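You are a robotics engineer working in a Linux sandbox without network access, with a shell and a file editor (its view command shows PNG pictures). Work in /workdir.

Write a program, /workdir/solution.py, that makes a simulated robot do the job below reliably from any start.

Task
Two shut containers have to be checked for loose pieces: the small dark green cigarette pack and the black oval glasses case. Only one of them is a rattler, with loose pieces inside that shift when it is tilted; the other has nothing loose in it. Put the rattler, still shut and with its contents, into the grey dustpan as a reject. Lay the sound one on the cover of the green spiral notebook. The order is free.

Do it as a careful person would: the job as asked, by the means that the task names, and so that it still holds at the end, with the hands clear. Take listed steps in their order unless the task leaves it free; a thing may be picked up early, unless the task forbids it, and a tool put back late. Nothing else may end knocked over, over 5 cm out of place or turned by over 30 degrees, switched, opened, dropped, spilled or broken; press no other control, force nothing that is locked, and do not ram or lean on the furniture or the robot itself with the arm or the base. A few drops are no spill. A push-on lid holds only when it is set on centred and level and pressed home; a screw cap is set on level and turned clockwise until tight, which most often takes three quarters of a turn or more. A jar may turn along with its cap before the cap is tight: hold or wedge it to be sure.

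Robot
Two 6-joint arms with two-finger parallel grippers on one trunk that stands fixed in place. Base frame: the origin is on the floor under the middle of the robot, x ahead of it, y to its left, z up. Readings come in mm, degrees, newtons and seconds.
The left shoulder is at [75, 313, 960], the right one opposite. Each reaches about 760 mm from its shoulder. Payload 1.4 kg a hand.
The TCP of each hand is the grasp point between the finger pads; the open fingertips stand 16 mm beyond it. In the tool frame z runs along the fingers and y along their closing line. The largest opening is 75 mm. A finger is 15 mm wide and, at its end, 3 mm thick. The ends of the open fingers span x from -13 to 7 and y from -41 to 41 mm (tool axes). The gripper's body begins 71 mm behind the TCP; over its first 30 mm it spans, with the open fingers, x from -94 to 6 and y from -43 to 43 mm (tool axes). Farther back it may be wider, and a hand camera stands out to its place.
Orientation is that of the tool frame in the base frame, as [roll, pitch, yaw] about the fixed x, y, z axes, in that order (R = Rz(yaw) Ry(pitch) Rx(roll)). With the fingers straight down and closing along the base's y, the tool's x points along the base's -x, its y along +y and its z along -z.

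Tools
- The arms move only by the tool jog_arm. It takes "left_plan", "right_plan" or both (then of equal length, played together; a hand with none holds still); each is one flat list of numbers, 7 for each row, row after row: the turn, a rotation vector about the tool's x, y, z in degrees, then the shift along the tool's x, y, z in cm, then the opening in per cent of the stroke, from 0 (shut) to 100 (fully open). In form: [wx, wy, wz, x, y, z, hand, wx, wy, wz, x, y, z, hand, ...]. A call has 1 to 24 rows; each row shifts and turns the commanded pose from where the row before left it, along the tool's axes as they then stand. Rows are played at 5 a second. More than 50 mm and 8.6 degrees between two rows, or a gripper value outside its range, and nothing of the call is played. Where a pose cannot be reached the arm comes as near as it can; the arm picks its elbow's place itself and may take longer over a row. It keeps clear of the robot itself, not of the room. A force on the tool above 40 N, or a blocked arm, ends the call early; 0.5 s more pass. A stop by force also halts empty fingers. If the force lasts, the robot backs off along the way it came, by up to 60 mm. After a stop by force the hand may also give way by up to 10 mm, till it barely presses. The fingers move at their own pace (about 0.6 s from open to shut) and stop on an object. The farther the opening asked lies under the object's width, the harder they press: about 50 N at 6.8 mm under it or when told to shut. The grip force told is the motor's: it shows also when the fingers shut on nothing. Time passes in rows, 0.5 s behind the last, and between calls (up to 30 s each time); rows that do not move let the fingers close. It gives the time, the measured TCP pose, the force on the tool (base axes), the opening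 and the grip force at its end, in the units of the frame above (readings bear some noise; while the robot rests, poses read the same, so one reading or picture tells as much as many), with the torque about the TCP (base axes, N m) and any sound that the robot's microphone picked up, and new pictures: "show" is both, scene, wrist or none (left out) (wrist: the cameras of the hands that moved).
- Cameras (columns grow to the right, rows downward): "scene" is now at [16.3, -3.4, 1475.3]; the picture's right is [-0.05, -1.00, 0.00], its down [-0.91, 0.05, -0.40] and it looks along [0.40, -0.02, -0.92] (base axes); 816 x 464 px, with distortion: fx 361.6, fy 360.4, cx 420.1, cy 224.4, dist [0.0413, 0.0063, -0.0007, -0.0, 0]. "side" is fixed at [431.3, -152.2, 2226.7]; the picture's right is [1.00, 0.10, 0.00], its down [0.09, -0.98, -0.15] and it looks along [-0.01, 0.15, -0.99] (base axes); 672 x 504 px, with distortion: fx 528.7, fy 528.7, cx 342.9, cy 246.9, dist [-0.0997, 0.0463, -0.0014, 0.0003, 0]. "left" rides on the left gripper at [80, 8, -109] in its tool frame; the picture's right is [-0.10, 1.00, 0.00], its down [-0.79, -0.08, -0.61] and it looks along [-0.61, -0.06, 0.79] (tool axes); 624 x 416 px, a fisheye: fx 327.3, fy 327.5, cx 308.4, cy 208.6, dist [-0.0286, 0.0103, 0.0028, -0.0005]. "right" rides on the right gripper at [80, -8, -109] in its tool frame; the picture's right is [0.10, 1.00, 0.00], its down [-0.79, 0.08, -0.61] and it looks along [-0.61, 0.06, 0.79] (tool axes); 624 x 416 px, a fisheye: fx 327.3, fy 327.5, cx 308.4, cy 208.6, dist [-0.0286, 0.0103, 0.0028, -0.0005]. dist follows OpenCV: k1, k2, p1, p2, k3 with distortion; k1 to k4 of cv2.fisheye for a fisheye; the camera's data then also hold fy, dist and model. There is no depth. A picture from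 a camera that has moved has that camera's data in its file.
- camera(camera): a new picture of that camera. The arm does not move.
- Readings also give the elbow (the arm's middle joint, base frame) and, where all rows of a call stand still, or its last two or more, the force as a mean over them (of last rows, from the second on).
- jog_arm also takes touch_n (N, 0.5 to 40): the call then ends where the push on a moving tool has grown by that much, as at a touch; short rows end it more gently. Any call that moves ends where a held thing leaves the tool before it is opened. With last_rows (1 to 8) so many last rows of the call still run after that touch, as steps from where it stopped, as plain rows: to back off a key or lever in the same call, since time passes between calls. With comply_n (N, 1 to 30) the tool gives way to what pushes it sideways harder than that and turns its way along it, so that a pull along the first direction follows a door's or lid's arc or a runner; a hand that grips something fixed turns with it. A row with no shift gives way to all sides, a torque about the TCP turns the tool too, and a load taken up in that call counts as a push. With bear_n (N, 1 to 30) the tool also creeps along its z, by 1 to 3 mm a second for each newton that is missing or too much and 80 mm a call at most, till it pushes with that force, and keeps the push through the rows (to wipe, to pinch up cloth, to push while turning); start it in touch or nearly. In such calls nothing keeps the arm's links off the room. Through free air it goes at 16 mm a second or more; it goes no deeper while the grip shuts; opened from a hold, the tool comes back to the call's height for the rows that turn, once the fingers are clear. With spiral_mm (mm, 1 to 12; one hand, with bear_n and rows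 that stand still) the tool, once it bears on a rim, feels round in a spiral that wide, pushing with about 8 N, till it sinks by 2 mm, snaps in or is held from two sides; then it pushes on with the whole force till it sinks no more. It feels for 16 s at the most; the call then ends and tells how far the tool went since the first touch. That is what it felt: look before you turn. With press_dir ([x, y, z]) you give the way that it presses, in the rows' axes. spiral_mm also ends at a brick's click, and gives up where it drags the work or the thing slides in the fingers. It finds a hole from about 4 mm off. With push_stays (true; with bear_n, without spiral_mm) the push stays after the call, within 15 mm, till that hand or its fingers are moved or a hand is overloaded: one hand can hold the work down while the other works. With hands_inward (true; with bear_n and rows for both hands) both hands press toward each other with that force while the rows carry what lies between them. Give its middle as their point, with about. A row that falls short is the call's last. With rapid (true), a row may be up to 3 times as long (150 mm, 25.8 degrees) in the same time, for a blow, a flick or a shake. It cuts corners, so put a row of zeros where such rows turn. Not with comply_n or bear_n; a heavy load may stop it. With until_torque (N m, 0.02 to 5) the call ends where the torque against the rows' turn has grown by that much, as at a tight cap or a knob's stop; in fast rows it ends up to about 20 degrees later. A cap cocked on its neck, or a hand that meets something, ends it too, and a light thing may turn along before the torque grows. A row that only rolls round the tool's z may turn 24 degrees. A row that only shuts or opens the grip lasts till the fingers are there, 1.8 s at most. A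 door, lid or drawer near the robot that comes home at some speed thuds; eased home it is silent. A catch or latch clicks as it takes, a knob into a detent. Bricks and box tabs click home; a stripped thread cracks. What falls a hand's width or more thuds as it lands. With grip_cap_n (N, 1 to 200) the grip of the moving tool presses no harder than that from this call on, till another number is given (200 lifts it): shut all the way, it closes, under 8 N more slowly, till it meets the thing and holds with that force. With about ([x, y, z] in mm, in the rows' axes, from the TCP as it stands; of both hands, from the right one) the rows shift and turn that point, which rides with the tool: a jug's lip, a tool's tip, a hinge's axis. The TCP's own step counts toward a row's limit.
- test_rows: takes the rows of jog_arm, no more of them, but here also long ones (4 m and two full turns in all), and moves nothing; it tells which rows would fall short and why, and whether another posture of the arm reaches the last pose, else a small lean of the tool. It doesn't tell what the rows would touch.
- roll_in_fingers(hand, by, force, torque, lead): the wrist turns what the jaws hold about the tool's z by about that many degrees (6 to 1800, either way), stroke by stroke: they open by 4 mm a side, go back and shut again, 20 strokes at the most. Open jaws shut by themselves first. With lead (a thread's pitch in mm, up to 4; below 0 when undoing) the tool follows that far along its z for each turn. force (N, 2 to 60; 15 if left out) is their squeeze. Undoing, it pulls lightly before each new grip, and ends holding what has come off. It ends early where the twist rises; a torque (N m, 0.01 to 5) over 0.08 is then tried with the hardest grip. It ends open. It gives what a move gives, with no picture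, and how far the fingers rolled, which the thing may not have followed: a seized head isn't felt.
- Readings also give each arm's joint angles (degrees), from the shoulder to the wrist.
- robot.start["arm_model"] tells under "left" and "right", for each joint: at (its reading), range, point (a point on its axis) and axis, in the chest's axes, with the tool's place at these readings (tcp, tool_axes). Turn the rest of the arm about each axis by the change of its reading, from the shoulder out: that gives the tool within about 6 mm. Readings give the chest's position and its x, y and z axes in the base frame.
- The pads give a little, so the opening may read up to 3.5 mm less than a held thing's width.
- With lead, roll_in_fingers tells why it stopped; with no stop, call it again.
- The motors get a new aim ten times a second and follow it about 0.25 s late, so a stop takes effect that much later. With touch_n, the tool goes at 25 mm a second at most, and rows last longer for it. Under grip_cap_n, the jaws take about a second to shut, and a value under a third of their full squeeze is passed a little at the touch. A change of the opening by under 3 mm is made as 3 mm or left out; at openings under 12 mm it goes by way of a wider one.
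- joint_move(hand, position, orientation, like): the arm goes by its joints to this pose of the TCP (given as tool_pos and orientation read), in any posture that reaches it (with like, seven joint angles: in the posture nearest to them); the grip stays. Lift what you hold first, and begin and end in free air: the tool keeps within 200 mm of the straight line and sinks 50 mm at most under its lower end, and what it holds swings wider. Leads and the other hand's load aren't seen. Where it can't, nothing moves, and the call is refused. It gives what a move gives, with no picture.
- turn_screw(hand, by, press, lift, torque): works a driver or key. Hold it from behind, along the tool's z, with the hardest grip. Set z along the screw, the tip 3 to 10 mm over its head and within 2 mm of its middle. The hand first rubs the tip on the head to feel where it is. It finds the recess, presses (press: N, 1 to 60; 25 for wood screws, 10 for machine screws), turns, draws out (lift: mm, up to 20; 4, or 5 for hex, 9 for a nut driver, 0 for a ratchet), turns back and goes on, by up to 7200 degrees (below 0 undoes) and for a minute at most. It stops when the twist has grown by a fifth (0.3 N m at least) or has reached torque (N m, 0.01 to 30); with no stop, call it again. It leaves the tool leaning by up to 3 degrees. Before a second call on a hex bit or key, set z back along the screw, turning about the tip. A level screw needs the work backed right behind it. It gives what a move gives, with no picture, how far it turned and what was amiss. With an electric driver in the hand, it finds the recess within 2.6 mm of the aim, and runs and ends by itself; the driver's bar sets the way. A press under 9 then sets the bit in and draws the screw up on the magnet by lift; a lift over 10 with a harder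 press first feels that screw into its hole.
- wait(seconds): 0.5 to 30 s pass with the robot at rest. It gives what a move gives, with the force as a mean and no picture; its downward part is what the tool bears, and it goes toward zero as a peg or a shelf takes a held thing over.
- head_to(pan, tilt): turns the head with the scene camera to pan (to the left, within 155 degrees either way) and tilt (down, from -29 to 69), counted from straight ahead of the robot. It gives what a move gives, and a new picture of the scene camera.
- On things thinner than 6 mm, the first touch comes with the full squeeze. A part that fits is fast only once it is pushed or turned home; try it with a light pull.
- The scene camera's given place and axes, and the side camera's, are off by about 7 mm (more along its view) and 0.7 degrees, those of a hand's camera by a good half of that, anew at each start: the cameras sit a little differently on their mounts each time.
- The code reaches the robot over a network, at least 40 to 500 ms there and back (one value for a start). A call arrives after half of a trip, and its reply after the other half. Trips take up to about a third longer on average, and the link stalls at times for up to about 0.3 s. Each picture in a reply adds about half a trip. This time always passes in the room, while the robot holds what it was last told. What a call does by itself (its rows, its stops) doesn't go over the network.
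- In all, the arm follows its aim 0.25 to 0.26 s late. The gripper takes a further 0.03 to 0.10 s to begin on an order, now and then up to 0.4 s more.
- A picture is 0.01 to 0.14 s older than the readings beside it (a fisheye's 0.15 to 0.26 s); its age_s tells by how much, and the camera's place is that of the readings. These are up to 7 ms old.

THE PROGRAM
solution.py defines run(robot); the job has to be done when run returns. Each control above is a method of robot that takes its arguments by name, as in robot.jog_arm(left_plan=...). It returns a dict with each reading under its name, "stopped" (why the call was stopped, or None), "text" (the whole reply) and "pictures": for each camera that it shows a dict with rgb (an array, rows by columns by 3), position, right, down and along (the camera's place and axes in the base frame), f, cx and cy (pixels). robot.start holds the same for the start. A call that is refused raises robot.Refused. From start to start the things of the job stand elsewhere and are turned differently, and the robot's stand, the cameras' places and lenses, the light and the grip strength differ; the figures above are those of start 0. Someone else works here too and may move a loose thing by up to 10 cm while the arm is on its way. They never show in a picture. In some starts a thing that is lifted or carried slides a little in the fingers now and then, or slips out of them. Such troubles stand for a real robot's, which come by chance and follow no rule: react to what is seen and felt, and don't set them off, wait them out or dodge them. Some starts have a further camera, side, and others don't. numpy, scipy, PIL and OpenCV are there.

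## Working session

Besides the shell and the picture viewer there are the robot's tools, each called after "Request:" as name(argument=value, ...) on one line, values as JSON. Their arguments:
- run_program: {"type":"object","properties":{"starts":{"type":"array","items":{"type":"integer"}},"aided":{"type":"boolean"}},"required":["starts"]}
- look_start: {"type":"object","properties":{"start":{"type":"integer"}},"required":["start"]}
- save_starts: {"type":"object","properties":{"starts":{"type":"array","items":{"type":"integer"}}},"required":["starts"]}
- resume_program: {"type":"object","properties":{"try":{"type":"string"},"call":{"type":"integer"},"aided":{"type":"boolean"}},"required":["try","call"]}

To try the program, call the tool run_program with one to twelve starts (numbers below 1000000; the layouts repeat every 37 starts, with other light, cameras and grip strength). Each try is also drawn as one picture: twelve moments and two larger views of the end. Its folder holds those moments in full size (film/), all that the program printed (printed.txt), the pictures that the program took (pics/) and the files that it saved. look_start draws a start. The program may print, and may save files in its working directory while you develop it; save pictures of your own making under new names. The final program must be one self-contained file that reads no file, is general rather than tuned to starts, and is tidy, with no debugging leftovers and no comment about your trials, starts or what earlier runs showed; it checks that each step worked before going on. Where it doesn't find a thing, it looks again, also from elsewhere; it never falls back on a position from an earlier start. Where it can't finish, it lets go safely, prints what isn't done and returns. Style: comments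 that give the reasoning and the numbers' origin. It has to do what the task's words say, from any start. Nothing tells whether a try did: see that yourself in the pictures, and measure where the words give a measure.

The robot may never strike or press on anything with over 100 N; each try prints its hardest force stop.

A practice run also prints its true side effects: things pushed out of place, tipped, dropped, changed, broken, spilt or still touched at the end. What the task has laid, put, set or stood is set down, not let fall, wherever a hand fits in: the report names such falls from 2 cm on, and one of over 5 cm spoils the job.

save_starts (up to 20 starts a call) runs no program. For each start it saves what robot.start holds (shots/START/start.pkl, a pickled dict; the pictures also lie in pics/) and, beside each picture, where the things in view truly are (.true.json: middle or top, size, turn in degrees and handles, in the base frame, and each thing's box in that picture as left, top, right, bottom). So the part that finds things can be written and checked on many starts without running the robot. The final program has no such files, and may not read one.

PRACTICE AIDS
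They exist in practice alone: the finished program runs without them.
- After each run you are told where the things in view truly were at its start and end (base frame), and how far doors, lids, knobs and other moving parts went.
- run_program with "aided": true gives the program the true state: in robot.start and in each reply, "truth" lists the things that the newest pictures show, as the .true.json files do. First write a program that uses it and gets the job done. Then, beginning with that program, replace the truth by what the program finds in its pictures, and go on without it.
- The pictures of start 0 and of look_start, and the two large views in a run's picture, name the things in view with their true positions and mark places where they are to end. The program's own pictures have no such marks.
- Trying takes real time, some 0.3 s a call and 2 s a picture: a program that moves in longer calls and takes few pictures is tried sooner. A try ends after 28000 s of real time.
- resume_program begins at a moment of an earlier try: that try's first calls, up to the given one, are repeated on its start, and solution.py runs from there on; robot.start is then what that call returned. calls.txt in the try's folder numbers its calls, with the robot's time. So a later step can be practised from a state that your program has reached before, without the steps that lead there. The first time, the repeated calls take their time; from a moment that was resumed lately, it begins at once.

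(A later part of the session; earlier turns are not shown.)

```bash
cd /workdir && cat src/c_vision.py
```

```text
# ------------------------------------------------------------------------------------ vision

class View:
    """A picture with its camera's geometry and a mask of the pixels that can be used."""

    def __init__(self, picture):
        self.place = np.array(picture['position'], float)
        u, _, v = np.linalg.svd(np.array([picture['right'], picture['down'], picture['along']], float))
        self.axes = u @ v
        self.focal = np.array([picture['f'], picture.get('fy', picture['f'])])
        self.centre = np.array([picture['cx'], picture['cy']])
        self.dist = np.array(picture.get('dist', np.zeros(5)), float)
        self.fisheye = picture.get('model') == 'fisheye'
        # Logarithms make edges equally strong in bright and dim light; the 6 calms the grain of black.
        rgb = np.asarray(picture['rgb'], np.float32)
        self.log = np.log(cv2.GaussianBlur(rgb, (0, 0), 0.6) + 6)
        red, green, blue = np.moveaxis(self.log, 2, 0)
        dark = -self.log.max(axis=2)
        # Most of the room is light grey, which gives its brightness and the camera's colour cast. The
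        # greens looked for are far from red but may lean to blue.
        cast = np.clip(np.median(green - red), -0.2, 0.15)
        self.features = np.dstack([dark - np.percentile(dark, 30), np.minimum(green - red - cast, green - blue + 0.25)])
        dark, green = np.moveaxis(self.features, 2, 0)
        self.paint = np.clip(np.dstack([(dark - 0.45) / 0.3, (green - 0.05) / 0.1,
                                        np.minimum((0.8 - dark) / 0.3, (0.25 - green) / 0.1)]), 0, 1)
        self.usable = np.zeros(rgb.shape[:2], np.uint8)
        self.usable[2:-2, 2:-2] = 1
        if self.fisheye:        # the corners beyond 64 degrees are black
            v, u = np.indices(self.usable.shape)
            self.usable[np.hypot(u - self.centre[0], v - self.centre[1]) > 1.03 * self.focal[0]] = 0

    def pixels(self, points):
        q = (np.asarray(points, float) - self.place) @ self.axes.T
        k = self.dist
        if self.fisheye:
            r = np.maximum(np.hypot(q[..., 0], q[..., 1]), 1e-9)
            t = np.arctan2(r, q[..., 2])
            xy = q[..., :2] * (t * np.polyval([k[3], k[2], k[1], k[0], 1], np.minimum(t * t, 1.5)) / r)[..., None]
        else:
            x, y = (q[..., i] / np.maximum(q[..., 2], 1.0) for i in (0, 1))
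            r2 = np.minimum(x * x + y * y, 3.0)     # the lens model holds only inside the picture
            g = np.polyval([k[4], k[1], k[0], 1], r2)
            xy = np.stack([x * g + 2 * k[2] * x * y + k[3] * (r2 + 2 * x * x),
                           y * g + 2 * k[3] * x * y + k[2] * (r2 + 2 * y * y)], axis=-1)
        return np.clip(xy * self.focal + self.centre, -5000, 5000)

    def sample(self, image, pixels):
        """The image's values at a 2-D array of pixels, and whether each of them can be used."""
        u, v = (np.ascontiguousarray(pixels[..., i], np.float32) for i in (0, 1))
        return (cv2.remap(image, u, v, cv2.INTER_LINEAR, borderMode=cv2.BORDER_REPLICATE),
                cv2.remap(self.usable, u, v, cv2.INTER_NEAREST) > 0)

    def hide(self, points, margin=4):
        """Mask whatever lies behind the convex hull of these points."""
        hull = cv2.convexHull(np.round(self.pixels(points)).astype(np.int32))
        cv2.fillConvexPoly(self.usable, hull, 0)
        cv2.polylines(self.usable, [hull], True, 0, 2 * margin)


def cut(lines, spacing):
    """Cut polylines into short pieces: their starts, their ends and their sort of edge."""
    starts, ends, sorts = [], [], []
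    for line, sort in lines:
        points = along(line, 2 + int(np.linalg.norm(np.diff(line, axis=0), axis=1).sum() / spacing))
        starts.append(points[:-1])
        ends.append(points[1:])
        sorts += [sort] * (len(points) - 1)
    return np.vstack(starts), np.vstack(ends), np.array(sorts)


def edges_of(kind, eye, pieces):
    """The edges that a thing shows to a camera at `eye`, both in the thing's own frame."""
    lines = list(kind.lines)
    if kind.hull is not None:
        sight = -eye / np.linalg.norm(eye)
        right = np.cross(sight, [1.0, 0.0, 0.0])
        right /= np.linalg.norm(right)
        q = (kind.hull - eye) @ np.array([right, np.cross(right, sight), sight]).T
        rim = cv2.convexHull((1000 * q[:, :2] / q[:, 2:]).astype(np.float32), returnPoints=False).ravel()
        lines.append((kind.hull[np.r_[rim, rim[0]]], DARK))
    return cut(lines, 2 * (kind.size[0] + kind.size[1]) / pieces)


def fit_edges(view, edges, project, spread, reaches):
    """Adjust parameters until a model's edges lie on the picture's.

    edges(p) gives the model's pieces of edge, project(p, points) their pixels. The parameters start
    at zero and are held there with the standard deviations `spread`. Each round looks for edges as
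    many pixels to either side as `reaches` says. Returns the parameters, the share of the model's
    edges that is in view, and the share of those that the picture confirms.
    """
    spread = np.asarray(spread, float)
    p = np.zeros(len(spread))
    for reach in reaches:
        starts, ends, sorts = edges(p)
        middles = (starts + ends) / 2
        at = project(p, middles)
        run = project(p, ends) - project(p, starts)
        normal = run[:, ::-1] * [1, -1] / np.maximum(np.linalg.norm(run, axis=1), 1e-6)[:, None]
        # A step is the difference of the means to both sides. They are wide in the early rounds, so
        # that print and the case's thin strap hardly count. All is sampled in half pixels.
        band = max(4, min(int(1.4 * reach), 20))
        steps = np.arange(-2 * reach, 2 * reach + 1) / 2
        across = (np.arange(-2 * reach - band, 2 * reach + band) + 0.5) / 2
        profile, usable = view.sample(view.features, at[:, None] + across[:, None] * normal[:, None])
        profile = np.where((sorts == GREEN)[:, None], profile[..., 1], profile[..., 0])
        sums = np.cumsum(np.pad(profile, ((0, 0), (1, 0))), axis=1)
        rise = (sums[:, 2 * band:] - 2 * sums[:, band:-band] + sums[:, :-2 * band]) / band
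        rise *= usable[:, 2 * band - 1:] & usable[:, :1 - 2 * band]
        rise[sorts == ANY] = np.abs(rise[sorts == ANY])
        best = np.argmax(rise * np.exp(-0.5 * (steps / (reach + 2)) ** 2), axis=1)
        rows = np.arange(len(best))
        peak = np.clip(rise - 0.6 * rise[rows, best][:, None], 0, None) * (np.abs(steps - steps[best][:, None]) <= 2)
        offset = peak @ steps / np.maximum(peak.sum(axis=1), 1e-9)
        seen = usable[:, usable.shape[1] // 2]
        found = seen & (rise[rows, best] > 0.1)         # about three times the grain
        slope = np.stack([((project(p + 0.01 * step, middles) - at) * normal).sum(axis=1) / 0.01
                          for step in np.diag(spread)], axis=1)
        change = np.zeros(len(p))
        for scale in np.geomspace(reach, max(reach / 5, 0.7), 6):
            # Stray edges (shadows, print, the case's strap) fade as the scale shrinks. Neighbouring
            # pieces err alike, so each counts as uncertain by three times the scale.
            weight = found / (1 + ((offset - slope @ change) / scale) ** 2) ** 2 / (3 * scale) ** 2
            change = np.linalg.solve(slope.T * weight @ slope + np.eye(len(p)), slope.T * weight @ offset - p / spread)
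        p = p + change * spread
    confirmed = found & (np.abs(offset - slope @ change) < 1.6)
    return p, seen.mean(), confirmed.sum() / max(seen.sum(), 1)


@dataclass(frozen=True, eq=False)
class Sighting:
    thing: Thing
    tilt: np.ndarray        # rotation from the camera's reported axes to its true ones
    seen: float             # share of its edges that is in view
    quality: float          # share of those that is confirmed; halved if its colours are wrong


def refine(view, thing, pivot=None, reaches=(6, 4, 3, 3)):
    """Fit a thing that lies level near this guess.

    Its height is fitted too, by its size in the picture. With a pivot (the TCP,
    for a hand's camera) so is the hand's tilt, as the hand lies up to 6 degrees from its reading.
    """
    def decode(p):
        tilt = np.eye(3) if pivot is None else Rotation.from_rotvec([p[4], p[5], 0]).as_matrix()
        return replace(thing, place=thing.place + p[:3], yaw=thing.yaw + p[3]), tilt

    def frame(p):
        moved, tilt = decode(p)
        return moved.frame if pivot is None else pose(pivot - tilt.T @ pivot, tilt.T) @ moved.frame

    spread = [30, 30, 10, 0.3] + ([] if pivot is None else [rad(3), rad(3)])
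    p, seen, confirmed = fit_edges(
        view, lambda p: edges_of(thing.kind, apply(np.linalg.inv(frame(p)), view.place), 120),
        lambda p, points: view.pixels(apply(frame(p), points)), spread, reaches)
    colours = [1.0]
    for spots, colour in thing.kind.spots():
        paint, usable = view.sample(view.paint, view.pixels(apply(frame(p), spots))[None])
        if usable.any():        # print, glare or a thing on top may cover up to 40 % of a patch
            colours.append(paint[..., colour][usable].mean() / 0.6)
    return Sighting(*decode(p), seen, confirmed * (1 + min(colours)) / 2)


class Plan:
    """A picture laid flat on a level plane: a square of cells, rows along x and columns along y."""

    def __init__(self, view, middle, radius, cell):
        self.cell = cell
        ticks = np.arange(-radius, radius + cell, cell)
        self.places = np.asarray(middle, float) + np.stack(
            [*np.meshgrid(ticks, ticks, indexing='ij'), np.zeros((len(ticks),) * 2)], axis=-1)
        self.pixels = view.pixels(self.places)


def candidates(view, kind, middle, radius, count):
    """The likeliest poses of a thing within a radius: its edges are slid and turned over the plan."""
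    cell = 3.0 if kind is PACK else 5.0
    pad = int((0.5 * np.hypot(*kind.size[:2]) + 60) / cell)
    plan = Plan(view, middle + kind.level * UP, radius + pad * cell, cell)
    features, usable = view.sample(cv2.GaussianBlur(view.features, (0, 0), 1.5 if view.fisheye else 0.4), plan.pixels)
    features = cv2.GaussianBlur(features, (0, 0), 1.0)
    usable = cv2.erode(usable.astype(np.uint8), np.ones((3, 3)))
    slopes = [[np.float32(usable * g) for g in np.gradient(features[..., k])] for k in (0, 1)]
    paint = cv2.GaussianBlur(view.sample(view.paint, plan.pixels)[0] * usable[..., None], (0, 0), 1.0)
    matches = {}

    def match(sort, sector):
        """How well each cell suits an edge that faces this way; capped, so no one edge rules."""
        if (sort, sector) not in matches:
            gx, gy = slopes[int(sort == GREEN)]
            c, s = np.float32(np.cos(sector * np.pi / 18)), np.float32(np.sin(sector * np.pi / 18))
            across, aslant = gx * c + gy * s, np.abs(gy * c - gx * s)
            fit = (0.5 * np.abs(across) if sort == ANY else across) - 0.5 * aslant
            matches[sort, sector] = np.clip(fit / 0.12, 0, 1)
        return matches[sort, sector]

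    side = len(usable) - 2 * pad
    best, best_yaw = np.zeros((side, side), np.float32), np.zeros((side, side))
    for yaw in np.arange(0, 2 * np.pi if kind.two_ended else np.pi, rad(9 if kind is PACK else 4)):
        frame = Thing(kind, middle, yaw).frame
        starts, ends, sorts = edges_of(kind, apply(np.linalg.inv(frame), view.place), 28)
        rays = apply(frame, np.stack([starts, ends])) - view.place
        flat = view.place + rays * (middle[2] + kind.level - view.place[2]) / rays[..., 2:] - middle
        score = np.zeros_like(best)
        for start, end, sort in zip(*flat, sorts):
            i, j = pad + np.clip(np.round((start + end)[:2] / 2 / cell).astype(int), -pad, pad)
            score += match(sort, int(round(bearing(end - start) * 18 / np.pi + 9)) % 36)[i:i + side, j:j + side]
        colours = [sum(paint[i:i + side, j:j + side, colour] for i, j in
                       pad + np.round((apply(frame, spots) - middle)[:, :2] / cell).astype(int)) / len(spots)
                   for spots, colour in kind.spots()]
        score *= (1 + np.minimum(np.min(colours, axis=0) / 0.6, 1)) / len(sorts)
        best_yaw[score > best] = yaw
        best = np.maximum(best, score)
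    found = []
    for _ in range(count):
        i, j = np.unravel_index(np.argmax(best), best.shape)
        found.append(Thing(kind, plan.places[i + pad, j + pad] - kind.level * UP, best_yaw[i, j]))
        cv2.circle(best, (int(j), int(i)), int(kind.size[1] / 3 / cell), 0, -1)
    return found


def rank(sighting):
    return sighting.quality * min(1, sighting.seen + 0.4)


def find_from_head(view, kind, middle, radius):
    """The best sighting of a thing around `middle`, on a support of that height."""
    guesses = candidates(view, kind, middle, radius, 6)
    if kind is PACK:        # its silhouette depends much on where it lies, so look again around each
        guesses = [candidates(view, kind, guess.place, 25, 1)[0] for guess in guesses]
    if kind.two_ended:
        guesses += [replace(guess, yaw=guess.yaw + np.pi) for guess in guesses]
    best = max((refine(view, guess) for guess in guesses), key=rank)
    # From so far, size tells the height poorly: slide the thing along the line of sight to its support.
    sight = best.thing.place - view.place
    return replace(best, thing=replace(best.thing, place=view.place + sight * (middle[2] - view.place[2]) / sight[2]))


def find_from_hand(view, expected, pivot):
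    """The best sighting of a thing near where it is expected, or up to 130 mm off if it was moved."""
    reaches = (18, 12, 8, 5, 3, 3)
    guesses = [expected] + candidates(view, expected.kind, expected.place, 130, 3)
    if expected.kind.two_ended:
        guesses += [replace(guess, yaw=guess.yaw + np.pi) for guess in guesses[1:]]
    best = max((refine(view, guess, pivot, reaches) for guess in guesses), key=rank)
    # A fit may have caught on a shadow or on the strap, so try again from a little to each side.
    again = [replace(best.thing, place=apply(best.thing.frame, step) * [1, 1, 0] + expected.place * UP)
             for step in ([0, 0, 0], [12, 0, 0], [-12, 0, 0], [0, 5, 0], [0, -5, 0])]
    return max([best] + [refine(view, guess, pivot, reaches[1:]) for guess in again], key=rank)


def fit_mount(view, tool):
    """Where the open fingers truly are in a hand camera's picture.

    The camera sits some 3 mm off on its mount, half of what the case leaves free beside each finger.
    Returns the shift, in the tool's axes, and the share of the fingers' outline that was confirmed.
    """
    outline = np.array([[6.5, 58.5, -45], [6.5, 49.5, -24], [6.5, 45, -12], [6.5, 42.5, 0], [6.5, 40.5, 12],
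                        [6, 39, 17], [0, 38, 17], [-6, 37.5, 13], [-13, 37.5, 6], [-25, 37.5, -12], [-40, 37.5, -35]])
    edges = cut([(outline, DARK), (outline[::-1] * [1, -1, 1], DARK)], 2.0)
    shift, _, confirmed = fit_edges(view, lambda p: edges, lambda p, points: view.pixels(apply(tool, points + p)),
                                    [4, 4, 4], (24, 14, 9, 5, 3, 3))
    return shift, confirmed


def hide_hand(view, tool, width):
    """Mask the fingers and the gripper's body in its own camera's picture."""
    for side in (1, -1):
        for part in ([[7, 0, 17], [7, 4, 14], [-13, 0, 8], [7, 8, -14], [-27, 0, -14]],
                     [[7, 8, -14], [-27, 0, -14], [7, 27, -54], [7, 27, -68], [-65, 0, -68]]):
            view.hide(apply(tool, (np.array(part) + [0, width / 2, 0]) * [1, side, 1]))
    view.hide(apply(tool, [[6, y, z] for y in range(-60, 61, 20) for z in (-62, -100)]))
```

```bash
cd /workdir && cat src/d_arm.py
```

```text
# -------------------------------------------------------------------------------------- arms

class Trouble(Exception):
    """A step did not work. The job goes on from a fresh look."""


class Reach:
    """Kinematics of one arm. Lengths and limits are those of robot.start['arm_model'].

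    The joints are: swivel, shoulder, elbow, wrist pitch, wrist yaw and roll.
    """
    OFFSET, UPPER, FORE, BEND, WRIST = 20.0, 264.0, 252.3, rad(13.76), 74.0
    TCP = np.array([44.0, 0.0, 166.3])      # from the last two joints, in the tool's axes
    # 5 degrees inside the limits. The elbow stays 22 degrees short of straight: nearer to it, the
    # joints' friction is reckoned as a force of over 40 N and stops the arm.
    LOW, HIGH = rad([-100, -83, 36, -83, -83, -113]), rad([100, 113, 170, 83, 83, 113])

    def __init__(self, side):
        self.side = side
        self.outward = 1 if side == 'left' else -1
        self.root = np.array([60.0, 300.0 * self.outward, 960.0])

    def links(self, q):
        """The places of shoulder, elbow, wrist and last joints, and the tool's pose."""
        swivel = turn(2, q[0])
        joints = [self.root + swivel[:, 0] * self.OFFSET]
        for length, pitch in ((self.UPPER, q[1]), (self.FORE, q[1] + q[2] - self.BEND), (self.WRIST, sum(q[1:4]))):
            joints.append(joints[-1] + swivel @ [np.sin(pitch), 0, np.cos(pitch)] * length)
        axes = swivel @ turn(1, sum(q[1:4])) @ turn(0, q[4]) @ turn(2, q[5])
        return joints, pose(joints[-1] + axes @ self.TCP, axes)

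    def angles(self, tool):
        """Joint angles for a pose, elbow up. Out of reach, the elbow comes out straight."""
        x, y, z = tool[:3, 3] - tool[:3, :3] @ self.TCP - self.root
        swivel = np.arctan2(y, x)
        axes = turn(2, -swivel) @ tool[:3, :3]
        pitch = np.arctan2(axes[0, 2], axes[2, 2]) % (2 * np.pi)
        out, up = np.hypot(x, y) - self.OFFSET - self.WRIST * np.sin(pitch), z - self.WRIST * np.cos(pitch)
        bend = np.arccos(np.clip((out ** 2 + up ** 2 - self.UPPER ** 2 - self.FORE ** 2)
                                 / (2 * self.UPPER * self.FORE), -1, 1))
        shoulder = np.arctan2(out, up) - np.arctan2(self.FORE * np.sin(bend), self.UPPER + self.FORE * np.cos(bend))
        elbow = bend + self.BEND
        return np.array([swivel, shoulder, elbow, pitch - shoulder - elbow,
                         -np.arcsin(np.clip(axes[1, 2], -1, 1)), np.arctan2(axes[1, 0], axes[1, 1])])

    def slack(self, tool):
        """How far the tightest joint is from its limit; below zero the pose is out of reach."""
        q = self.angles(tool)
        return min((q - self.LOW).min(), (self.HIGH - q).min())

    def inward(self, place):
        """Level direction from a place toward the arm's root."""
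        return (self.root - place) * [1, 1, 0] / apart(self.root, place)

    def within_reach(self, tool):
        """The pose, drawn toward the robot as far as the elbow needs it."""
        while self.angles(tool)[2] < self.LOW[2] and apart(tool[:3, 3], self.root) > 200:
            tool = shifted(tool, 4 * self.inward(tool[:3, 3]))
        return tool


def facing(heading, lean, roll=0.0):
    """Axes of a hand that points down, leans toward `heading` and is then rolled.

    Without a roll its camera hangs on the underside, so it can lean 45 degrees at most at the desk.
    """
    return turn(2, heading) @ turn(1, np.pi - lean) @ turn(2, roll)


def hand_points(width):
    """Points all over a hand with that opening, in the tool's axes: the fingers' first."""
    fingers = [[x, side * (width / 2 + y), z] for side in (1, -1) for x, y, z in (
        (6, 2, 17), (-6, 2, 13), (7, 8, -12), (-25, 5, -12), (7, 16, -33), (7, 27, -55), (-50, 15, -55))]
    body = [[x, y, z] for x in range(-94, 7, 25) for y in (-43, 0, 43) for z in (-71, -101)]
    camera = [[x, y, z] for x in (68, 98) for y in (-22, 22) for z in (-102, -130)]
    wrist = [[x, y, -166] for x in (-80, -8) for y in (-36, 36)]
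    return np.array(fingers + body + camera + wrist, float)


class Arm(Reach):
    """One arm, with its last readings, its commanded pose and what its camera has taught it."""

    def __init__(self, robot, side):
        super().__init__(side)
        self.robot = robot
        self.readings = robot.start
        self.aim = self.tool            # the commanded pose, from which the rows count
        self.opening = 100.0
        self.load = None                # the kind of thing that is held,
        self.grip = None                # the tool's pose in that thing's frame,
        self.source = None              # and the thing as it lay before
        self.sounds = 0                 # calls in which the microphone picked something up
        self.offset = np.zeros(3)       # from a place as the head sees it to the same in this arm's readings
        self.mount, self.mount_quality = np.zeros(3), 0.0
        self.fit_camera()

    def read(self, name):
        return self.readings[f'{self.side}_{name}']

    @property
    def tool(self):
        return pose(self.read('tool_pos'), Rotation.from_euler('xyz', self.read('orientation'), degrees=True).as_matrix())

    def holds(self, kind):
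        # The pads give by up to 3.5 mm; a thing that is caught askew reads wider.
        return -6 < self.read('width') - kind.size[1] < 5

    def play(self, path, show=False, **options):
        """Go through these poses, one to a row."""
        for first in range(0, len(path), 24):
            rows = []
            for target in path[first:first + 24]:
                step = np.linalg.inv(self.aim) @ target
                rows += [*Rotation.from_matrix(step[:3, :3]).as_rotvec(degrees=True), *step[:3, 3] / 10, self.opening]
                self.aim = target
            if show and first + 24 >= len(path):
                options['show'] = 'wrist'
            try:
                self.readings = self.robot.jog_arm(**{f'{self.side}_plan': [float(v) for v in rows]}, **options)
            except self.robot.Refused as refusal:
                self.aim = self.tool
                raise Trouble(f'a move of the {self.side} arm was refused: {refusal}') from refusal
            self.sounds += bool(self.readings.get('heard'))
            problem = self.readings['stopped']
            if problem:         # a stop also takes the robot's own command back to about where the tool is
                self.aim = self.tool
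            if self.load and not self.holds(self.load):
                problem, self.load = f'the {self.load.name} is no longer in the fingers', None
            if problem:
                raise Trouble(f'{self.side} arm: {problem}')

    def line(self, aim, pace=20, rest=0, **options):
        """Straight to a commanded pose, by `pace` mm and 6 degrees a row at most, then `rest` rows at rest."""
        start = self.aim
        shift = aim[:3, 3] - start[:3, 3]
        spin = Rotation.from_matrix(start[:3, :3].T @ aim[:3, :3]).as_rotvec()
        count = 1 + int(max(np.linalg.norm(shift) / pace, np.linalg.norm(spin) / rad(6)))
        self.play([pose(start[:3, 3] + shift * part, start[:3, :3] @ Rotation.from_rotvec(spin * part).as_matrix())
                   for part in np.arange(1, count + 1) / count] + [aim] * rest, **options)

    def move(self, target, **options):
        """Straight to a nearby pose, counted from where the tool is.

        The soft arm trails its command by up to 15 mm. So the next step of an approach makes up for
        what the one before left over.
        """
        tool = self.tool
        self.line(self.within_reach(pose(self.aim[:3, 3] + target[:3, 3] - tool[:3, 3],
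                                         target[:3, :3] @ tool[:3, :3].T @ self.aim[:3, :3])), **options)

    def rise(self, height, **options):
        """Straight up, drawing in where the arm is stretched out."""
        self.line(self.within_reach(shifted(self.aim, height * UP)), **options)

    def swing(self, *targets, rest=0, **options):
        """Long moves through free air, by the joints so that none meets its limit; slower with a load."""
        longest, widest = (40, rad(8)) if self.load else (70, rad(14))
        path = [self.aim]
        for target in map(self.within_reach, targets):
            start = path[-1]
            first, last = self.angles(start), self.angles(target)
            for count in range(1, 100):
                leg = []
                for part in np.arange(1, count + 1) / count:
                    tool = self.links(first + (last - first) * part)[1]
                    sag = start[2, 3] + (target[2, 3] - start[2, 3]) * part - tool[2, 3]
                    leg.append(shifted(tool, max(sag, 0) * UP))
                if all(np.linalg.norm(b[:3, 3] - a[:3, 3]) < longest
                       and Rotation.from_matrix(a[:3, :3].T @ b[:3, :3]).magnitude() < widest
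                       for a, b in zip([start] + leg, leg)):
                    break
            path += leg
        self.play(path[1:] + [path[-1]] * rest, rapid=not self.load, **options)

    def park(self):
        """Fold the arm out to its side, high above the desk and out of the head's view of it."""
        self.opening = 100.0
        parked = self.links(rad([72 * self.outward, 10, 88, 80, 0, 0]))[1]
        if not np.allclose(self.aim, parked, atol=0.01):
            self.swing(parked)

    def learn_offset(self, change):
        self.offset = np.clip(self.offset + change, -45, 45)

    def fit_camera(self):
        """Keep the best fit of the open fingers; a dark background spoils some."""
        if self.read('width') > 73:
            mount, quality = fit_mount(View(self.readings['pictures'][self.side]), self.tool)
            if quality > max(self.mount_quality, 0.6):
                self.mount, self.mount_quality = mount, quality

    def view(self):
        """The picture that came with the last move, with the hand masked."""
        self.fit_camera()
        view = View(self.readings['pictures'][self.side])
        view.place -= self.tool[:3, :3] @ self.mount
        hide_hand(view, self.tool, self.read('width'))
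        return view
```

```bash
cd /workdir && cat src/e_plan.py
```

```text
# ---------------------------------------------------------------------------------- planning
# Choices are weighed by costs. A cost of 1 is a small drawback, and infinity rules a choice out.

TILT = rad(60)                          # loose things slide at 45 degrees at the latest
TIP = np.array([1.0, 0.0, 17.0])        # the end of the shut fingers, in the tool's axes


def gap(points, things):
    """The least room between these points and the things; below zero a point is inside one."""
    least = np.inf
    for thing in things:
        x, y, z = ((points - thing.place) @ turn(2, thing.yaw)).T
        for x0, x1, y0, y1, top in thing.kind.blocks:
            least = min(least, np.max([x0 - x, x - x1, y0 - y, y - y1, z - top], axis=0).min())
    return least


def footprint(thing):
    """Points along a container's outline; the case's round ends count as cut off by 5 mm."""
    x, y = np.array(thing.kind.size[:2]) / 2 - (5 if thing.kind is CASE else 0)
    return apply(thing.frame, along(rectangle(-x, x, y, 0), 25))


def margin(thing, goal):
    """How far a container lies inside the goal's bed; below zero it sticks out."""
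    x0, x1, half_width, _ = goal.kind.bed
    x, y, _ = apply(np.linalg.inv(goal.frame), footprint(thing)).T
    return np.min([x - x0, x1 - x, half_width - np.abs(y)])


def strain(arm, tool, width, things):
    """Cost of a pose. The head's places are off by about 20 mm, so 25 mm and 20 degrees should be spare."""
    slack = arm.slack(tool)
    if slack < 0:
        return np.inf
    room = gap(apply(tool, hand_points(width)), things)
    return np.inf if room < -3 else max(1 - slack / rad(20), 0) * 3 + max(1 - room / 25, 0) ** 2 * 6


def grips(kind):
    """Ways to hold a container across its width: (cost, the tool's pose in its frame).

    Leaning out adds reach, and so does holding the long case nearer to one end. The TCP is 21 mm up,
    which leaves 4 mm under the fingertips; on the case, 3 mm above its widest line.
    """
    shifts, height = ((0, 20, 35), 23) if kind is CASE else ((0, 15), 21)
    return [((lean / 25) ** 2 + max(lean - 35, 0) / 5 + (8 * shift / kind.size[0]) ** 2,
             pose(turn(2, end) @ [-shift, 0, height], facing(end, rad(lean))))
            for end in (0, np.pi) for lean in (0, 10, 20, 28, 35, 40, 45) for shift in shifts]


def holds_on(arm, thing, things):
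    """The grips that this arm can take on a thing where it lies, with their costs."""
    found = [(cost + strain(arm, thing.frame @ grip, 75, things), grip) for cost, grip in grips(thing.kind)]
    return [(cost, grip) for cost, grip in found if cost < np.inf]


def berths_on(goal, kind):
    """Places for a container on or in its goal: (cost, the container there), the best first."""
    x0, x1, half_width, height = goal.kind.bed
    found = []
    for x in np.array([-36, -18, 0, 18, 36]) + (x0 + x1) / 2:
        for y in np.linspace(-0.6, 0.6, 7) * half_width:
            for yaw in rad(np.arange(0, 360, 15)):
                berth = Thing(kind, apply(goal.frame, [x, y, height]), goal.yaw + yaw)
                room = margin(berth, goal)
                if room > -8:
                    found.append((max(1 - room / 50, 0) ** 2 * 12 + np.hypot(x - (x0 + x1) / 2, y) / 60, berth))
    return sorted(found, key=lambda entry: entry[0])


def best_berth(arm, grip, berths, things):
    """The cheapest of these berths for a thing held with this grip: (cost, berth)."""
    best = np.inf, None
    for cost, berth in berths:
        if cost >= best[0]:
            break
        cost += strain(arm, berth.frame @ grip, 75, things)
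        if cost < best[0]:
            best = cost, berth
    return best


def free_spots(view, ground):
    """Places on the bare desk with their free radius. `ground` are places where things have lain.

    The floor is as grey as the desk, so only the area between those places counts.
    """
    cell = 5.0
    plan = Plan(view, np.array([480.0, 0.0, DESK]), 320, cell)
    log, usable = view.sample(view.log, plan.pixels)
    light = view.sample(view.paint, plan.pixels)[0][..., LIGHT]
    # Edges of things are steeper than 4 % a cell; the arms' soft shadows are not.
    steep = np.hypot(*np.gradient(cv2.GaussianBlur(log, (0, 0), 0.8), axis=(0, 1))).max(axis=2) > 0.04
    room = cell * cv2.distanceTransform(np.uint8(usable & (light > 0.5) & ~steep), cv2.DIST_L2, 5)
    hull = cv2.convexHull(np.array(ground, np.float32)[:, :2].copy())
    return [(place, radius) for place, radius in zip(plan.places[::4, ::4].reshape(-1, 3), room[::4, ::4].ravel())
            if radius > 35 and cv2.pointPolygonTest(hull, (float(place[0]), float(place[1])), True) > -radius / 2]


def relay_berths(taker, giver, kind, spots, berths, raised, things):
    """Places on the desk from which the other arm can take a container on to one of these berths."""
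    onward = [(cost + best_berth(taker, grip, berths, raised)[0], grip) for cost, grip in grips(kind)]
    onward = [(cost, grip) for cost, grip in onward if cost < np.inf]
    needed = np.hypot(*kind.size[:2]) / 2 + 30

    def cramped(radius):
        return max(1 - radius / needed, 0) ** 2 * 40

    def far(place):     # beyond 480 mm a hand has to lean out
        return sum(max(apart(place, arm.root) - 480, 0) for arm in (taker, giver)) / 40

    found = []
    for place, radius in sorted(spots, key=lambda spot: cramped(spot[1]) + far(spot[0]))[:10]:
        for yaw in rad(np.arange(0, 180, 15)):
            berth = Thing(kind, place, yaw)
            if gap(footprint(berth), things) > 12:
                cost = cramped(radius) + min([np.inf] + [
                    cost + strain(taker, berth.frame @ grip, 75, things) for cost, grip in onward])
                found += [(cost, berth), (cost, replace(berth, yaw=yaw + np.pi))]
    return sorted(found, key=lambda entry: entry[0])


def pushing_pose(arm, tip, roll, tilt):
    """The steepest pose in which the shut fingers, coming from the arm's root, reach this place.

    Rolled on its side the hand can lean by 65 degrees before its body is as low as its tips.
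    """
    for lean in rad(np.arange(25, 66, 2)):
        axes = tilt.T @ facing(bearing(tip - arm.root), lean, roll)
        tool = pose(tip - axes @ TIP, axes)
        if arm.slack(tool) > (rad(8) if lean < rad(58) else 0):
            return tool
    return None


def best_stroke(arm, pack, things, tilt):
    """A push with the shut fingers that brings the pack nearer: the tool's poses along it.

    The fingers slide on the pack's top, so they go down behind it, or as far behind as they reach,
    and push through its middle. Friction lets that push be turned inward by 30 degrees.
    """
    inward = arm.inward(pack.place)
    best = 0, None
    for angle in rad(np.arange(-100, 101, 10)):
        outward = turn(2, angle) @ -inward
        # The fingertips keep 14 mm from the pack's outline: their half width and the arm's error.
        start = pack.place + outward / np.max(np.abs(outward @ turn(2, pack.yaw))[:2] / (np.array(PACK.size[:2]) / 2 + 14))
        way = turn(2, np.sign(angle) * max(abs(angle) - rad(30), 0)) @ inward
        # The pack turns as it goes and slips off a push from the side sooner. 530 mm out, any grip reaches it.
        length = 14 + np.clip(apart(pack.place, arm.root) - 530, 30, 45 + 35 * max(np.cos(angle), 0))
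        if gap(footprint(replace(pack, place=pack.place + way * length)), things) < 5:
            continue
        # From the side, the fingers push with their straight edge, which is on the camera's side.
        for roll in (-np.pi / 2, np.pi / 2) if abs(angle) < rad(35) else (-np.sign(angle) * np.pi / 2,):
            path = [pushing_pose(arm, start + 5 * UP + way * part * length, roll, tilt) for part in (0, 0.5, 1)]
            if all(tool is not None for tool in path):
                room = min(gap(apply(tool, hand_points(0)), things) for tool in path)
                gain = (2 + np.cos(angle)) * (way @ inward) * np.clip(room / 20, 0, 1)
                if gain > best[0]:
                    best = gain, path
    return best[1]


def tilted(arm, spot, heading, angle):
    """The tool's pose with its load tilted lengthwise above a spot, as low as both stay clear."""
    axes = turn(2, heading) @ arm.grip[:3, :3] @ turn(1, angle)
    points = np.vstack([hand_points(arm.load.size[1]), apply(np.linalg.inv(arm.grip), arm.load.hull)])
    return pose([*spot[:2], DESK + CARRY - (points @ axes[2]).min()], axes)


def tilting_poses(arm, spot):
    """Poses near a spot with the load level, tilted one way and tilted the other.

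    The wrist can't tilt both ways in one place, so each pose has a place and a heading of its own.
    """
    steps = [np.array([x, y, 0]) for x in range(-150, 151, 50) for y in range(-150, 151, 50)]
    choices = []
    for angle in (0, TILT, -TILT):
        poses = [tilted(arm, spot, heading, angle) for heading in rad(np.arange(0, 360, 15))]
        choices.append([(np.linalg.norm(step) / 100, arm.angles(shifted(tool, step)), shifted(tool, step))
                        for tool in poses for step in steps if arm.slack(shifted(tool, step)) > rad(3 if angle else 10)])
    if not all(choices):
        raise Trouble(f'the {arm.side} arm has no room to tilt the {arm.load.name}')
    costs, angles = ([np.array([choice[k] for choice in some]) for some in choices] for k in (0, 1))
    # Each tilted pose should be near the level one in its joints, and that near the present pose.
    ways = [costs[k] + np.linalg.norm(angles[0][:, None] - angles[k], axis=2) for k in (1, 2)]
    total = costs[0] + sum(way.min(axis=1) for way in ways) + np.linalg.norm(angles[0] - arm.angles(arm.aim), axis=1) / 4
    level = np.argmin(total)
    return choices[0][level][2], choices[1][ways[0][level].argmin()][2], choices[2][ways[1][level].argmin()][2]
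```

```bash
cd /workdir && cat src/f_job.py; cat dev/tail.py
```

```text
# --------------------------------------------------------------------------------------- job

def look_at(arm, thing):
    """Find a thing in the picture that came with the arm's last move."""
    sighting = find_from_hand(arm.view(), thing, arm.tool[:3, 3])
    if rank(sighting) < 0.5:
        raise Trouble(f'the {arm.side} hand does not see the {thing.kind.name} where it was')
    if abs(wrap(sighting.thing.yaw - thing.yaw)) > np.pi / 2:       # keep the same end in front
        return replace(sighting.thing, yaw=sighting.thing.yaw + np.pi), sighting.tilt
    return sighting.thing, sighting.tilt


def moved(a, b, distance, degrees):
    return apart(a.place, b.place) > distance or abs(wrap(2 * (a.yaw - b.yaw))) / 2 > rad(degrees)


def pull_in(arm, pack, things, near_enough):
    """Draw the pack toward the robot with the fingertips, stroke by stroke, until it can be gripped."""
    tilt = np.eye(3)
    for count in range(7):
        # Look from where the stroke would begin, a hand's width up.
        path = best_stroke(arm, pack, things, tilt)
        if path is None:
            path = [arm.within_reach(pose(pack.place, facing(bearing(pack.place - arm.root), rad(60), np.pi / 2)))]
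        arm.opening = 0 if count else 100
        arm.swing(shifted(path[0], 75 * UP), rest=1, show=True)
        found, tilt = look_at(arm, pack)
        if count == 0:
            arm.learn_offset(found.place - pack.place)
            things = [replace(thing, place=thing.place + found.place - pack.place) for thing in things]
        pack = found
        if near_enough(pack, things):
            return
        path = best_stroke(arm, pack, things, tilt)
        if path is None:
            raise Trouble('the fingertips reach no side of the pack')
        arm.opening = 0
        arm.swing(shifted(path[0], 38 * UP), rest=1, show=True)
        found, _ = look_at(arm, pack)
        if moved(found, pack, 12, 12):
            pack = found
            arm.rise(40)
            continue
        path = [shifted(tool, found.place - pack.place) for tool in path]
        # Behind the pack the fingers come to rest on its far edge; the soft arm then presses with about 5 N.
        arm.move(path[0], pace=10)
        lag = np.clip(path[0][2, 3] - arm.tool[2, 3], -8, 8) * UP + (arm.aim[2, 3] - path[0][2, 3]) * UP
        for tool in path[1:]:
            arm.line(shifted(tool, lag), pace=10)
        way = (path[-1][:3, 3] - path[0][:3, 3]) * [1, 1, 0]
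        way /= np.linalg.norm(way)
        arm.line(arm.within_reach(shifted(arm.aim, 65 * UP - 15 * way)), rest=1, show=True)
        pack, tilt = look_at(arm, replace(pack, place=pack.place + way * (apart(apply(path[0], TIP), apply(path[-1], TIP)) - 25)))
        if near_enough(pack, things):
            return
    raise Trouble('the pack is still out of reach')


def pick_up(arm, thing, grip):
    """Close in on a container, looking on the way, grip it and lift it."""
    tilt = np.eye(3)

    def backed(distance):
        tool = thing.frame @ grip
        axes = tilt.T @ tool[:3, :3]
        return pose(tool[:3, 3] - distance * axes[:, 2], axes)

    arm.opening = 100
    arm.swing(shifted(backed(110), backed(0)[:3, 0] * 15), rest=1, show=True)
    found, tilt = look_at(arm, thing)
    if moved(found, thing, 60, 25):
        raise Trouble(f'the {thing.kind.name} has been moved')
    arm.learn_offset(found.place - thing.place)
    thing = found
    if arm.slack(backed(0)) < -rad(3):
        raise Trouble(f'the {thing.kind.name} lies farther away than it seemed')
    # Someone may move it until the last moment, so look twice more; 28 mm back the fingers are just above it.
    for distance in (60, 28):
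        arm.move(backed(distance), rest=1, show=True)
        found, tilt = look_at(arm, thing)
        if moved(found, thing, 18, 12):
            raise Trouble(f'the {thing.kind.name} has been moved')
        thing = found
    arm.move(backed(0), pace=10, rest=1, show=True)
    if np.linalg.norm(arm.tool[:3, 3] - backed(0)[:3, 3]) > 4:
        arm.move(backed(0))
    if arm.tool[2, 3] - backed(0)[2, 3] > 9:
        raise Trouble(f'the fingers did not get down beside the {thing.kind.name}')
    arm.opening = 0
    arm.play([arm.aim] * 3, grip_cap_n=SQUEEZE[thing.kind])
    if not arm.holds(thing.kind):
        raise Trouble(f'the fingers missed the {thing.kind.name}')
    arm.load, arm.grip, arm.source = thing.kind, np.linalg.inv(thing.frame) @ arm.tool, thing
    arm.rise(CARRY + 10)


def signs_of_loose_pieces(arm, spot):
    """Tilt the held container to each end in turn. A result above 1 means that it rattles.

    Loose pieces may be heard, and they stay at the end that was down last, which shows in the torque
    about the fingers' closing line once the container is level again.
    """
    level, *ends = tilting_poses(arm, spot)
    # Friction adds 0.03 N m against each joint's last motion, so they all come to rest from the same side.
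    beside = arm.links(arm.angles(level) + rad([3, -5, 4, 4, 4, 4]))[1]
    arm.swing(level)
    arm.sounds, shifts = 0, []
    while len(shifts) < 2 or (len(shifts) < 5 and abs(np.mean(shifts)) > SHIFT / 2):
        torques = []
        for end in ends:
            arm.swing(end, beside, level, rest=2)
            torques.append(np.dot(arm.read('moment'), arm.tool[:3, 1]))
        shifts.append(torques[0] - torques[1])
    # A single sound may have come from elsewhere.
    return max(abs(np.mean(shifts)) / SHIFT, arm.sounds / 1.5)


def set_down(arm, berth, check=lambda: None):
    """Carry the load over a berth, lower it until the arm stalls, let go and rise."""
    target = berth.frame @ arm.grip
    arm.swing(shifted(target, CARRY * UP), rest=1, show=True)
    check()
    arm.move(shifted(target, 26 * UP), rest=1, show=True)
    check()
    # The force reading is mostly friction, but a touch shows plainly as a hand that stops sinking. A load
    # that has turned in the fingers touches early, with one end; pressing on lays it flat.
    stalls = 0
    for _ in range(10):
        height = arm.tool[2, 3]
        arm.move(pose([*target[:2, 3], height - 9], target[:3, :3]) if stalls == 0 else shifted(arm.tool, -9 * UP))
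        stalls = stalls + 1 if height - arm.tool[2, 3] < 3.5 else 0
        if stalls >= (1 if height - target[2, 3] < 4 else 2 if height - target[2, 3] < 12 else 3):
            break
    if not stalls or arm.tool[2, 3] - target[2, 3] > 22:
        raise Trouble(f'the {berth.kind.name} did not come to rest at the height of its place')
    let_go(arm, 9 * stalls - 6)


def let_go(arm, relief):
    """Ease the push by so many mm, open the fingers and rise clear."""
    arm.rise(relief)
    arm.load, arm.opening = None, 100
    arm.play([arm.aim] * 3)
    arm.rise(CARRY + 20)


class Job:
    """Each round starts from a fresh look at the desk and does the next thing that is missing."""

    def __init__(self, robot):
        self.robot = robot
        self.arms = Arm(robot, 'left'), Arm(robot, 'right')
        self.signs = {}         # of loose pieces, for each container that has been tilted
        self.ground = []        # places where things have lain
        self.things, self.spots = {}, []

    def goal_of(self, kind):
        """Exactly one rattles. Pieces that fit in the pack may be too light to notice, so it is the
        rattler unless the case shows the stronger signs."""
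        rattler = CASE if self.signs.get(CASE, 0) > max(self.signs.get(PACK, 0), 1) else PACK
        return DUSTPAN if kind is rattler else NOTEBOOK

    def survey(self):
        for arm in self.arms:
            arm.park()
        best, first = {}, None
        for pan, tilt in ((5, 55), (30, 48), (-25, 52)):
            view = View(self.robot.head_to(pan=pan, tilt=tilt)['pictures']['scene'])
            first = first or view
            for kind in (PACK, CASE, NOTEBOOK, DUSTPAN):
                if kind not in best or rank(best[kind][0]) < 0.7:
                    sighting = find_from_head(view, kind, np.array([480.0, 40.0, DESK]), 560)
                    if kind not in best or rank(sighting) > rank(best[kind][0]):
                        best[kind] = sighting, view
            if min(rank(sighting) for sighting, _ in best.values()) >= 0.7:
                break
        for kind, (sighting, _) in best.items():
            if rank(sighting) < 0.5:
                raise Trouble(f'the {kind.name} was not found')
        self.things = {kind: sighting.thing for kind, (sighting, _) in best.items()}
        for kind in (PACK, CASE):       # what lies on a goal is higher than the desk, and so nearer
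            for goal in (self.things[NOTEBOOK], self.things[DUSTPAN]):
                thing, eye = self.things[kind], best[kind][1].place
                if margin(thing, goal) > -kind.size[1]:
                    self.things[kind] = replace(thing, place=thing.place + (eye - thing.place) * goal.kind.bed[3] / (eye[2] - DESK))
        self.ground += [thing.place for thing in self.things.values()]
        self.spots = free_spots(first, self.ground)

    def missing(self):
        return [kind for kind in (CASE, PACK)
                if kind not in self.signs or margin(self.things[kind], self.things[self.goal_of(kind)]) < SLOP[kind]]

    def seen_by(self, arm, *left_out):
        """The things in an arm's own readings."""
        return [replace(thing, place=thing.place + arm.offset) for kind, thing in self.things.items() if kind not in left_out]

    def berths(self, arm, kind):
        """Where this arm may take a container: to its goal, or to the desk for the other arm."""
        goal = self.things[self.goal_of(kind)]
        other = self.arms[arm is self.arms[0]]

        def for_arm(arm, berths):
            return [(cost, replace(berth, place=berth.place + arm.offset)) for cost, berth in berths]

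        direct = berths_on(goal, kind)
        onward = [(cost, replace(berth, place=berth.place)) for cost, berth in direct]
        relays = relay_berths(other, arm, kind, self.spots, onward, [t for k, t in self.things.items() if k not in (kind, NOTEBOOK)],
                              [t for k, t in self.things.items() if k is not kind])
        return sorted(for_arm(arm, direct + [(cost + RELAY, berth) for cost, berth in relays]), key=lambda entry: entry[0])

    def bring(self, kind):
        best = np.inf, None, None, None
        for arm in self.arms:
            thing = replace(self.things[kind], place=self.things[kind].place + arm.offset)
            holds = holds_on(arm, thing, self.seen_by(arm, kind))
            berths = self.berths(arm, kind) if holds else []
            for cost, grip in holds:
                onward, berth = best_berth(arm, grip, berths, self.seen_by(arm, kind, NOTEBOOK))
                if cost + onward < best[0]:
                    best = cost + onward, arm, grip, berth
        _, arm, grip, berth = best
        if arm is None:
            raise Trouble(f'no arm can take the {kind.name} to the {self.goal_of(kind).name}')
        thing = replace(self.things[kind], place=self.things[kind].place + arm.offset)
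        before = arm.offset
        pick_up(arm, thing, grip)
        if kind not in self.signs:
            self.signs[kind] = signs_of_loose_pieces(arm, 0.4 * arm.source.place + 0.6 * (berth.place + arm.offset - before))
            print(f'Tilted the {kind.name}:', 'it rattles.' if self.signs[kind] > 1 else 'nothing was heard or felt.')
        _, berth = best_berth(arm, arm.grip, self.berths(arm, kind), self.seen_by(arm, kind, NOTEBOOK))
        if berth is None:
            raise Trouble(f'the {kind.name} is not held so that it could be set down at its goal')
        set_down(arm, berth, lambda: self.robot.camera(camera='scene'))

    def advance(self):
        missing = self.missing()
        if PACK in missing:
            arm = min(self.arms, key=lambda arm: apart(arm.root, self.things[PACK].place))

            def near_enough(pack, things):
                return apart(pack.place, arm.root) < 520 or any(cost < 3.5 for cost, _ in holds_on(arm, pack, things))

            pack, things = self.seen_by(arm, CASE, NOTEBOOK, DUSTPAN)[0], self.seen_by(arm, PACK)
            if not near_enough(pack, things):
                return pull_in(arm, pack, things, near_enough)
        return self.bring(missing[0])

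    def recover(self):
        """Leave both hands empty, open and above everything."""
        for arm in self.arms:
            for _ in range(3):
                try:
                    if arm.load:
                        arm.rise(max(DESK + CARRY + 25 - arm.tool[2, 3], 0))
                        set_down(arm, arm.source)
                    if arm.tool[2, 3] < DESK + CARRY + 30:
                        if arm.read('width') > 3:       # something may be between the fingers
                            arm.opening = 100
                            arm.play([arm.aim] * 3)
                        arm.rise(DESK + CARRY + 50 - arm.tool[2, 3])
                    break
                except Trouble as trouble:
                    print(f'While clearing the hand: {trouble}.')

    def work(self):
        for _ in range(12):
            try:
                self.survey()
                if not self.missing():
                    print('Done.')
                    return
                self.advance()
            except Trouble as trouble:
                print(f'Starting over: {trouble}.')
                self.recover()
        print('Not done')


SQUEEZE = {PACK: 15, CASE: 25}
SHIFT = 0.06
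RELAY = 2
SLOP = {PACK: -12, CASE: -15}


def run(robot):
    Job(robot).work()


# ---- development logging (not part of the final program)
import pickle as _pickle, time as _time
_LOG = []
def _say(*a):
    with open('trace.txt', 'a') as f: print(*a, file=f)
def _n(v, d=0): return '[' + ' '.join('%.*f' % (d, x) for x in np.ravel(v)) + ']'
def _th(t): return '%s %s %.0f' % (t.kind.name.split()[-1], _n(t.place), np.degrees(wrap(t.yaw)))
_PH = ['']
class _Robot:
    def __init__(s, r): s.r = r; s.start = r.start; s.Refused = r.Refused; s.n = 0; _LOG.append(dict(call='start', r=r.start, ph='', n=0))
    def __getattr__(s, name):
        def call(**k):
            s.n += 1; r = getattr(s.r, name)(**k); _LOG.append(dict(call=name, k=k, r=r, ph=_PH[-1], n=s.n)); _Robot.last = s.n; return r
        return call
def _truth():
    for e in _LOG[::-1]:
        if e['r'].get('pictures'): return {t['name']: t for t in e['r'].get('truth') or []}
def _wrap(name, after=None, owner=None):
    f = getattr(owner, name) if owner else globals()[name]
    def g(*a, **k):
        if not after: _PH.append(name); _say('==', name, *[_th(x) for x in a if isinstance(x, Thing)])
        try: out = f(*a, **k)
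        except Trouble as t:
            if not after: _say('!!', name, t)
            raise
        finally:
            if not after: _PH.pop()
        if after: after(out, *a, **k)
        elif isinstance(out, float): _say('  ->', round(out, 2))
        return out
    setattr(owner, name, g) if owner else globals().__setitem__(name, g)
def _sight(s, view, *a, **k):
    t = _truth().get(s.thing.kind.name); _LOG[-1].setdefault('sight', []).append((s.thing.kind.name, s.thing.place, s.thing.yaw, s.tilt, s.seen, s.quality))
    _say('   see', _th(s.thing), 'q%.2f s%.2f' % (s.quality, s.seen), _n(Rotation.from_matrix(s.tilt).as_rotvec(degrees=True)[:2], 1), 'TRUE %s %s t%s' % (_n(t['centre']), t['yaw'], t['tilt']) if t else '')
_play = Arm.play
def _logged(a, path, *x, **k):
    try: _play(a, path, *x, **k)
    finally:
        r = a.readings; _LOG[-1].update(side=a.side, aim=a.aim, load=a.load and a.load.name, grip=a.grip, mount=a.mount, offset=a.offset)
        _say('%d %s t%.1f n%d at%s err%s e%.0f F%s w%.1f g%.0f' % (_Robot.last, a.side[0], r['time_s'], len(path), _n(a.tool[:3, 3]), _n(a.tool[:3, 3] - a.aim[:3, 3]), a.read('joint angles')[3], _n(a.read('contact_force')), a.read('width'), a.read('grasp_force')), r.get('heard') or '', (r['stopped'] or '')[:150])
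Arm.play = _logged
for _f in ('find_from_head', 'find_from_hand'): _wrap(_f, _sight)
for _f in ('pull_in', 'pick_up', 'signs_of_loose_pieces', 'set_down'): _wrap(_f)
for _f in ('survey', 'recover'): _wrap(_f, None, Job)
_run = run
def run(robot):
    try: _run(_Robot(robot))
    finally: _pickle.dump(_LOG, open('log.pkl', 'wb'))
```

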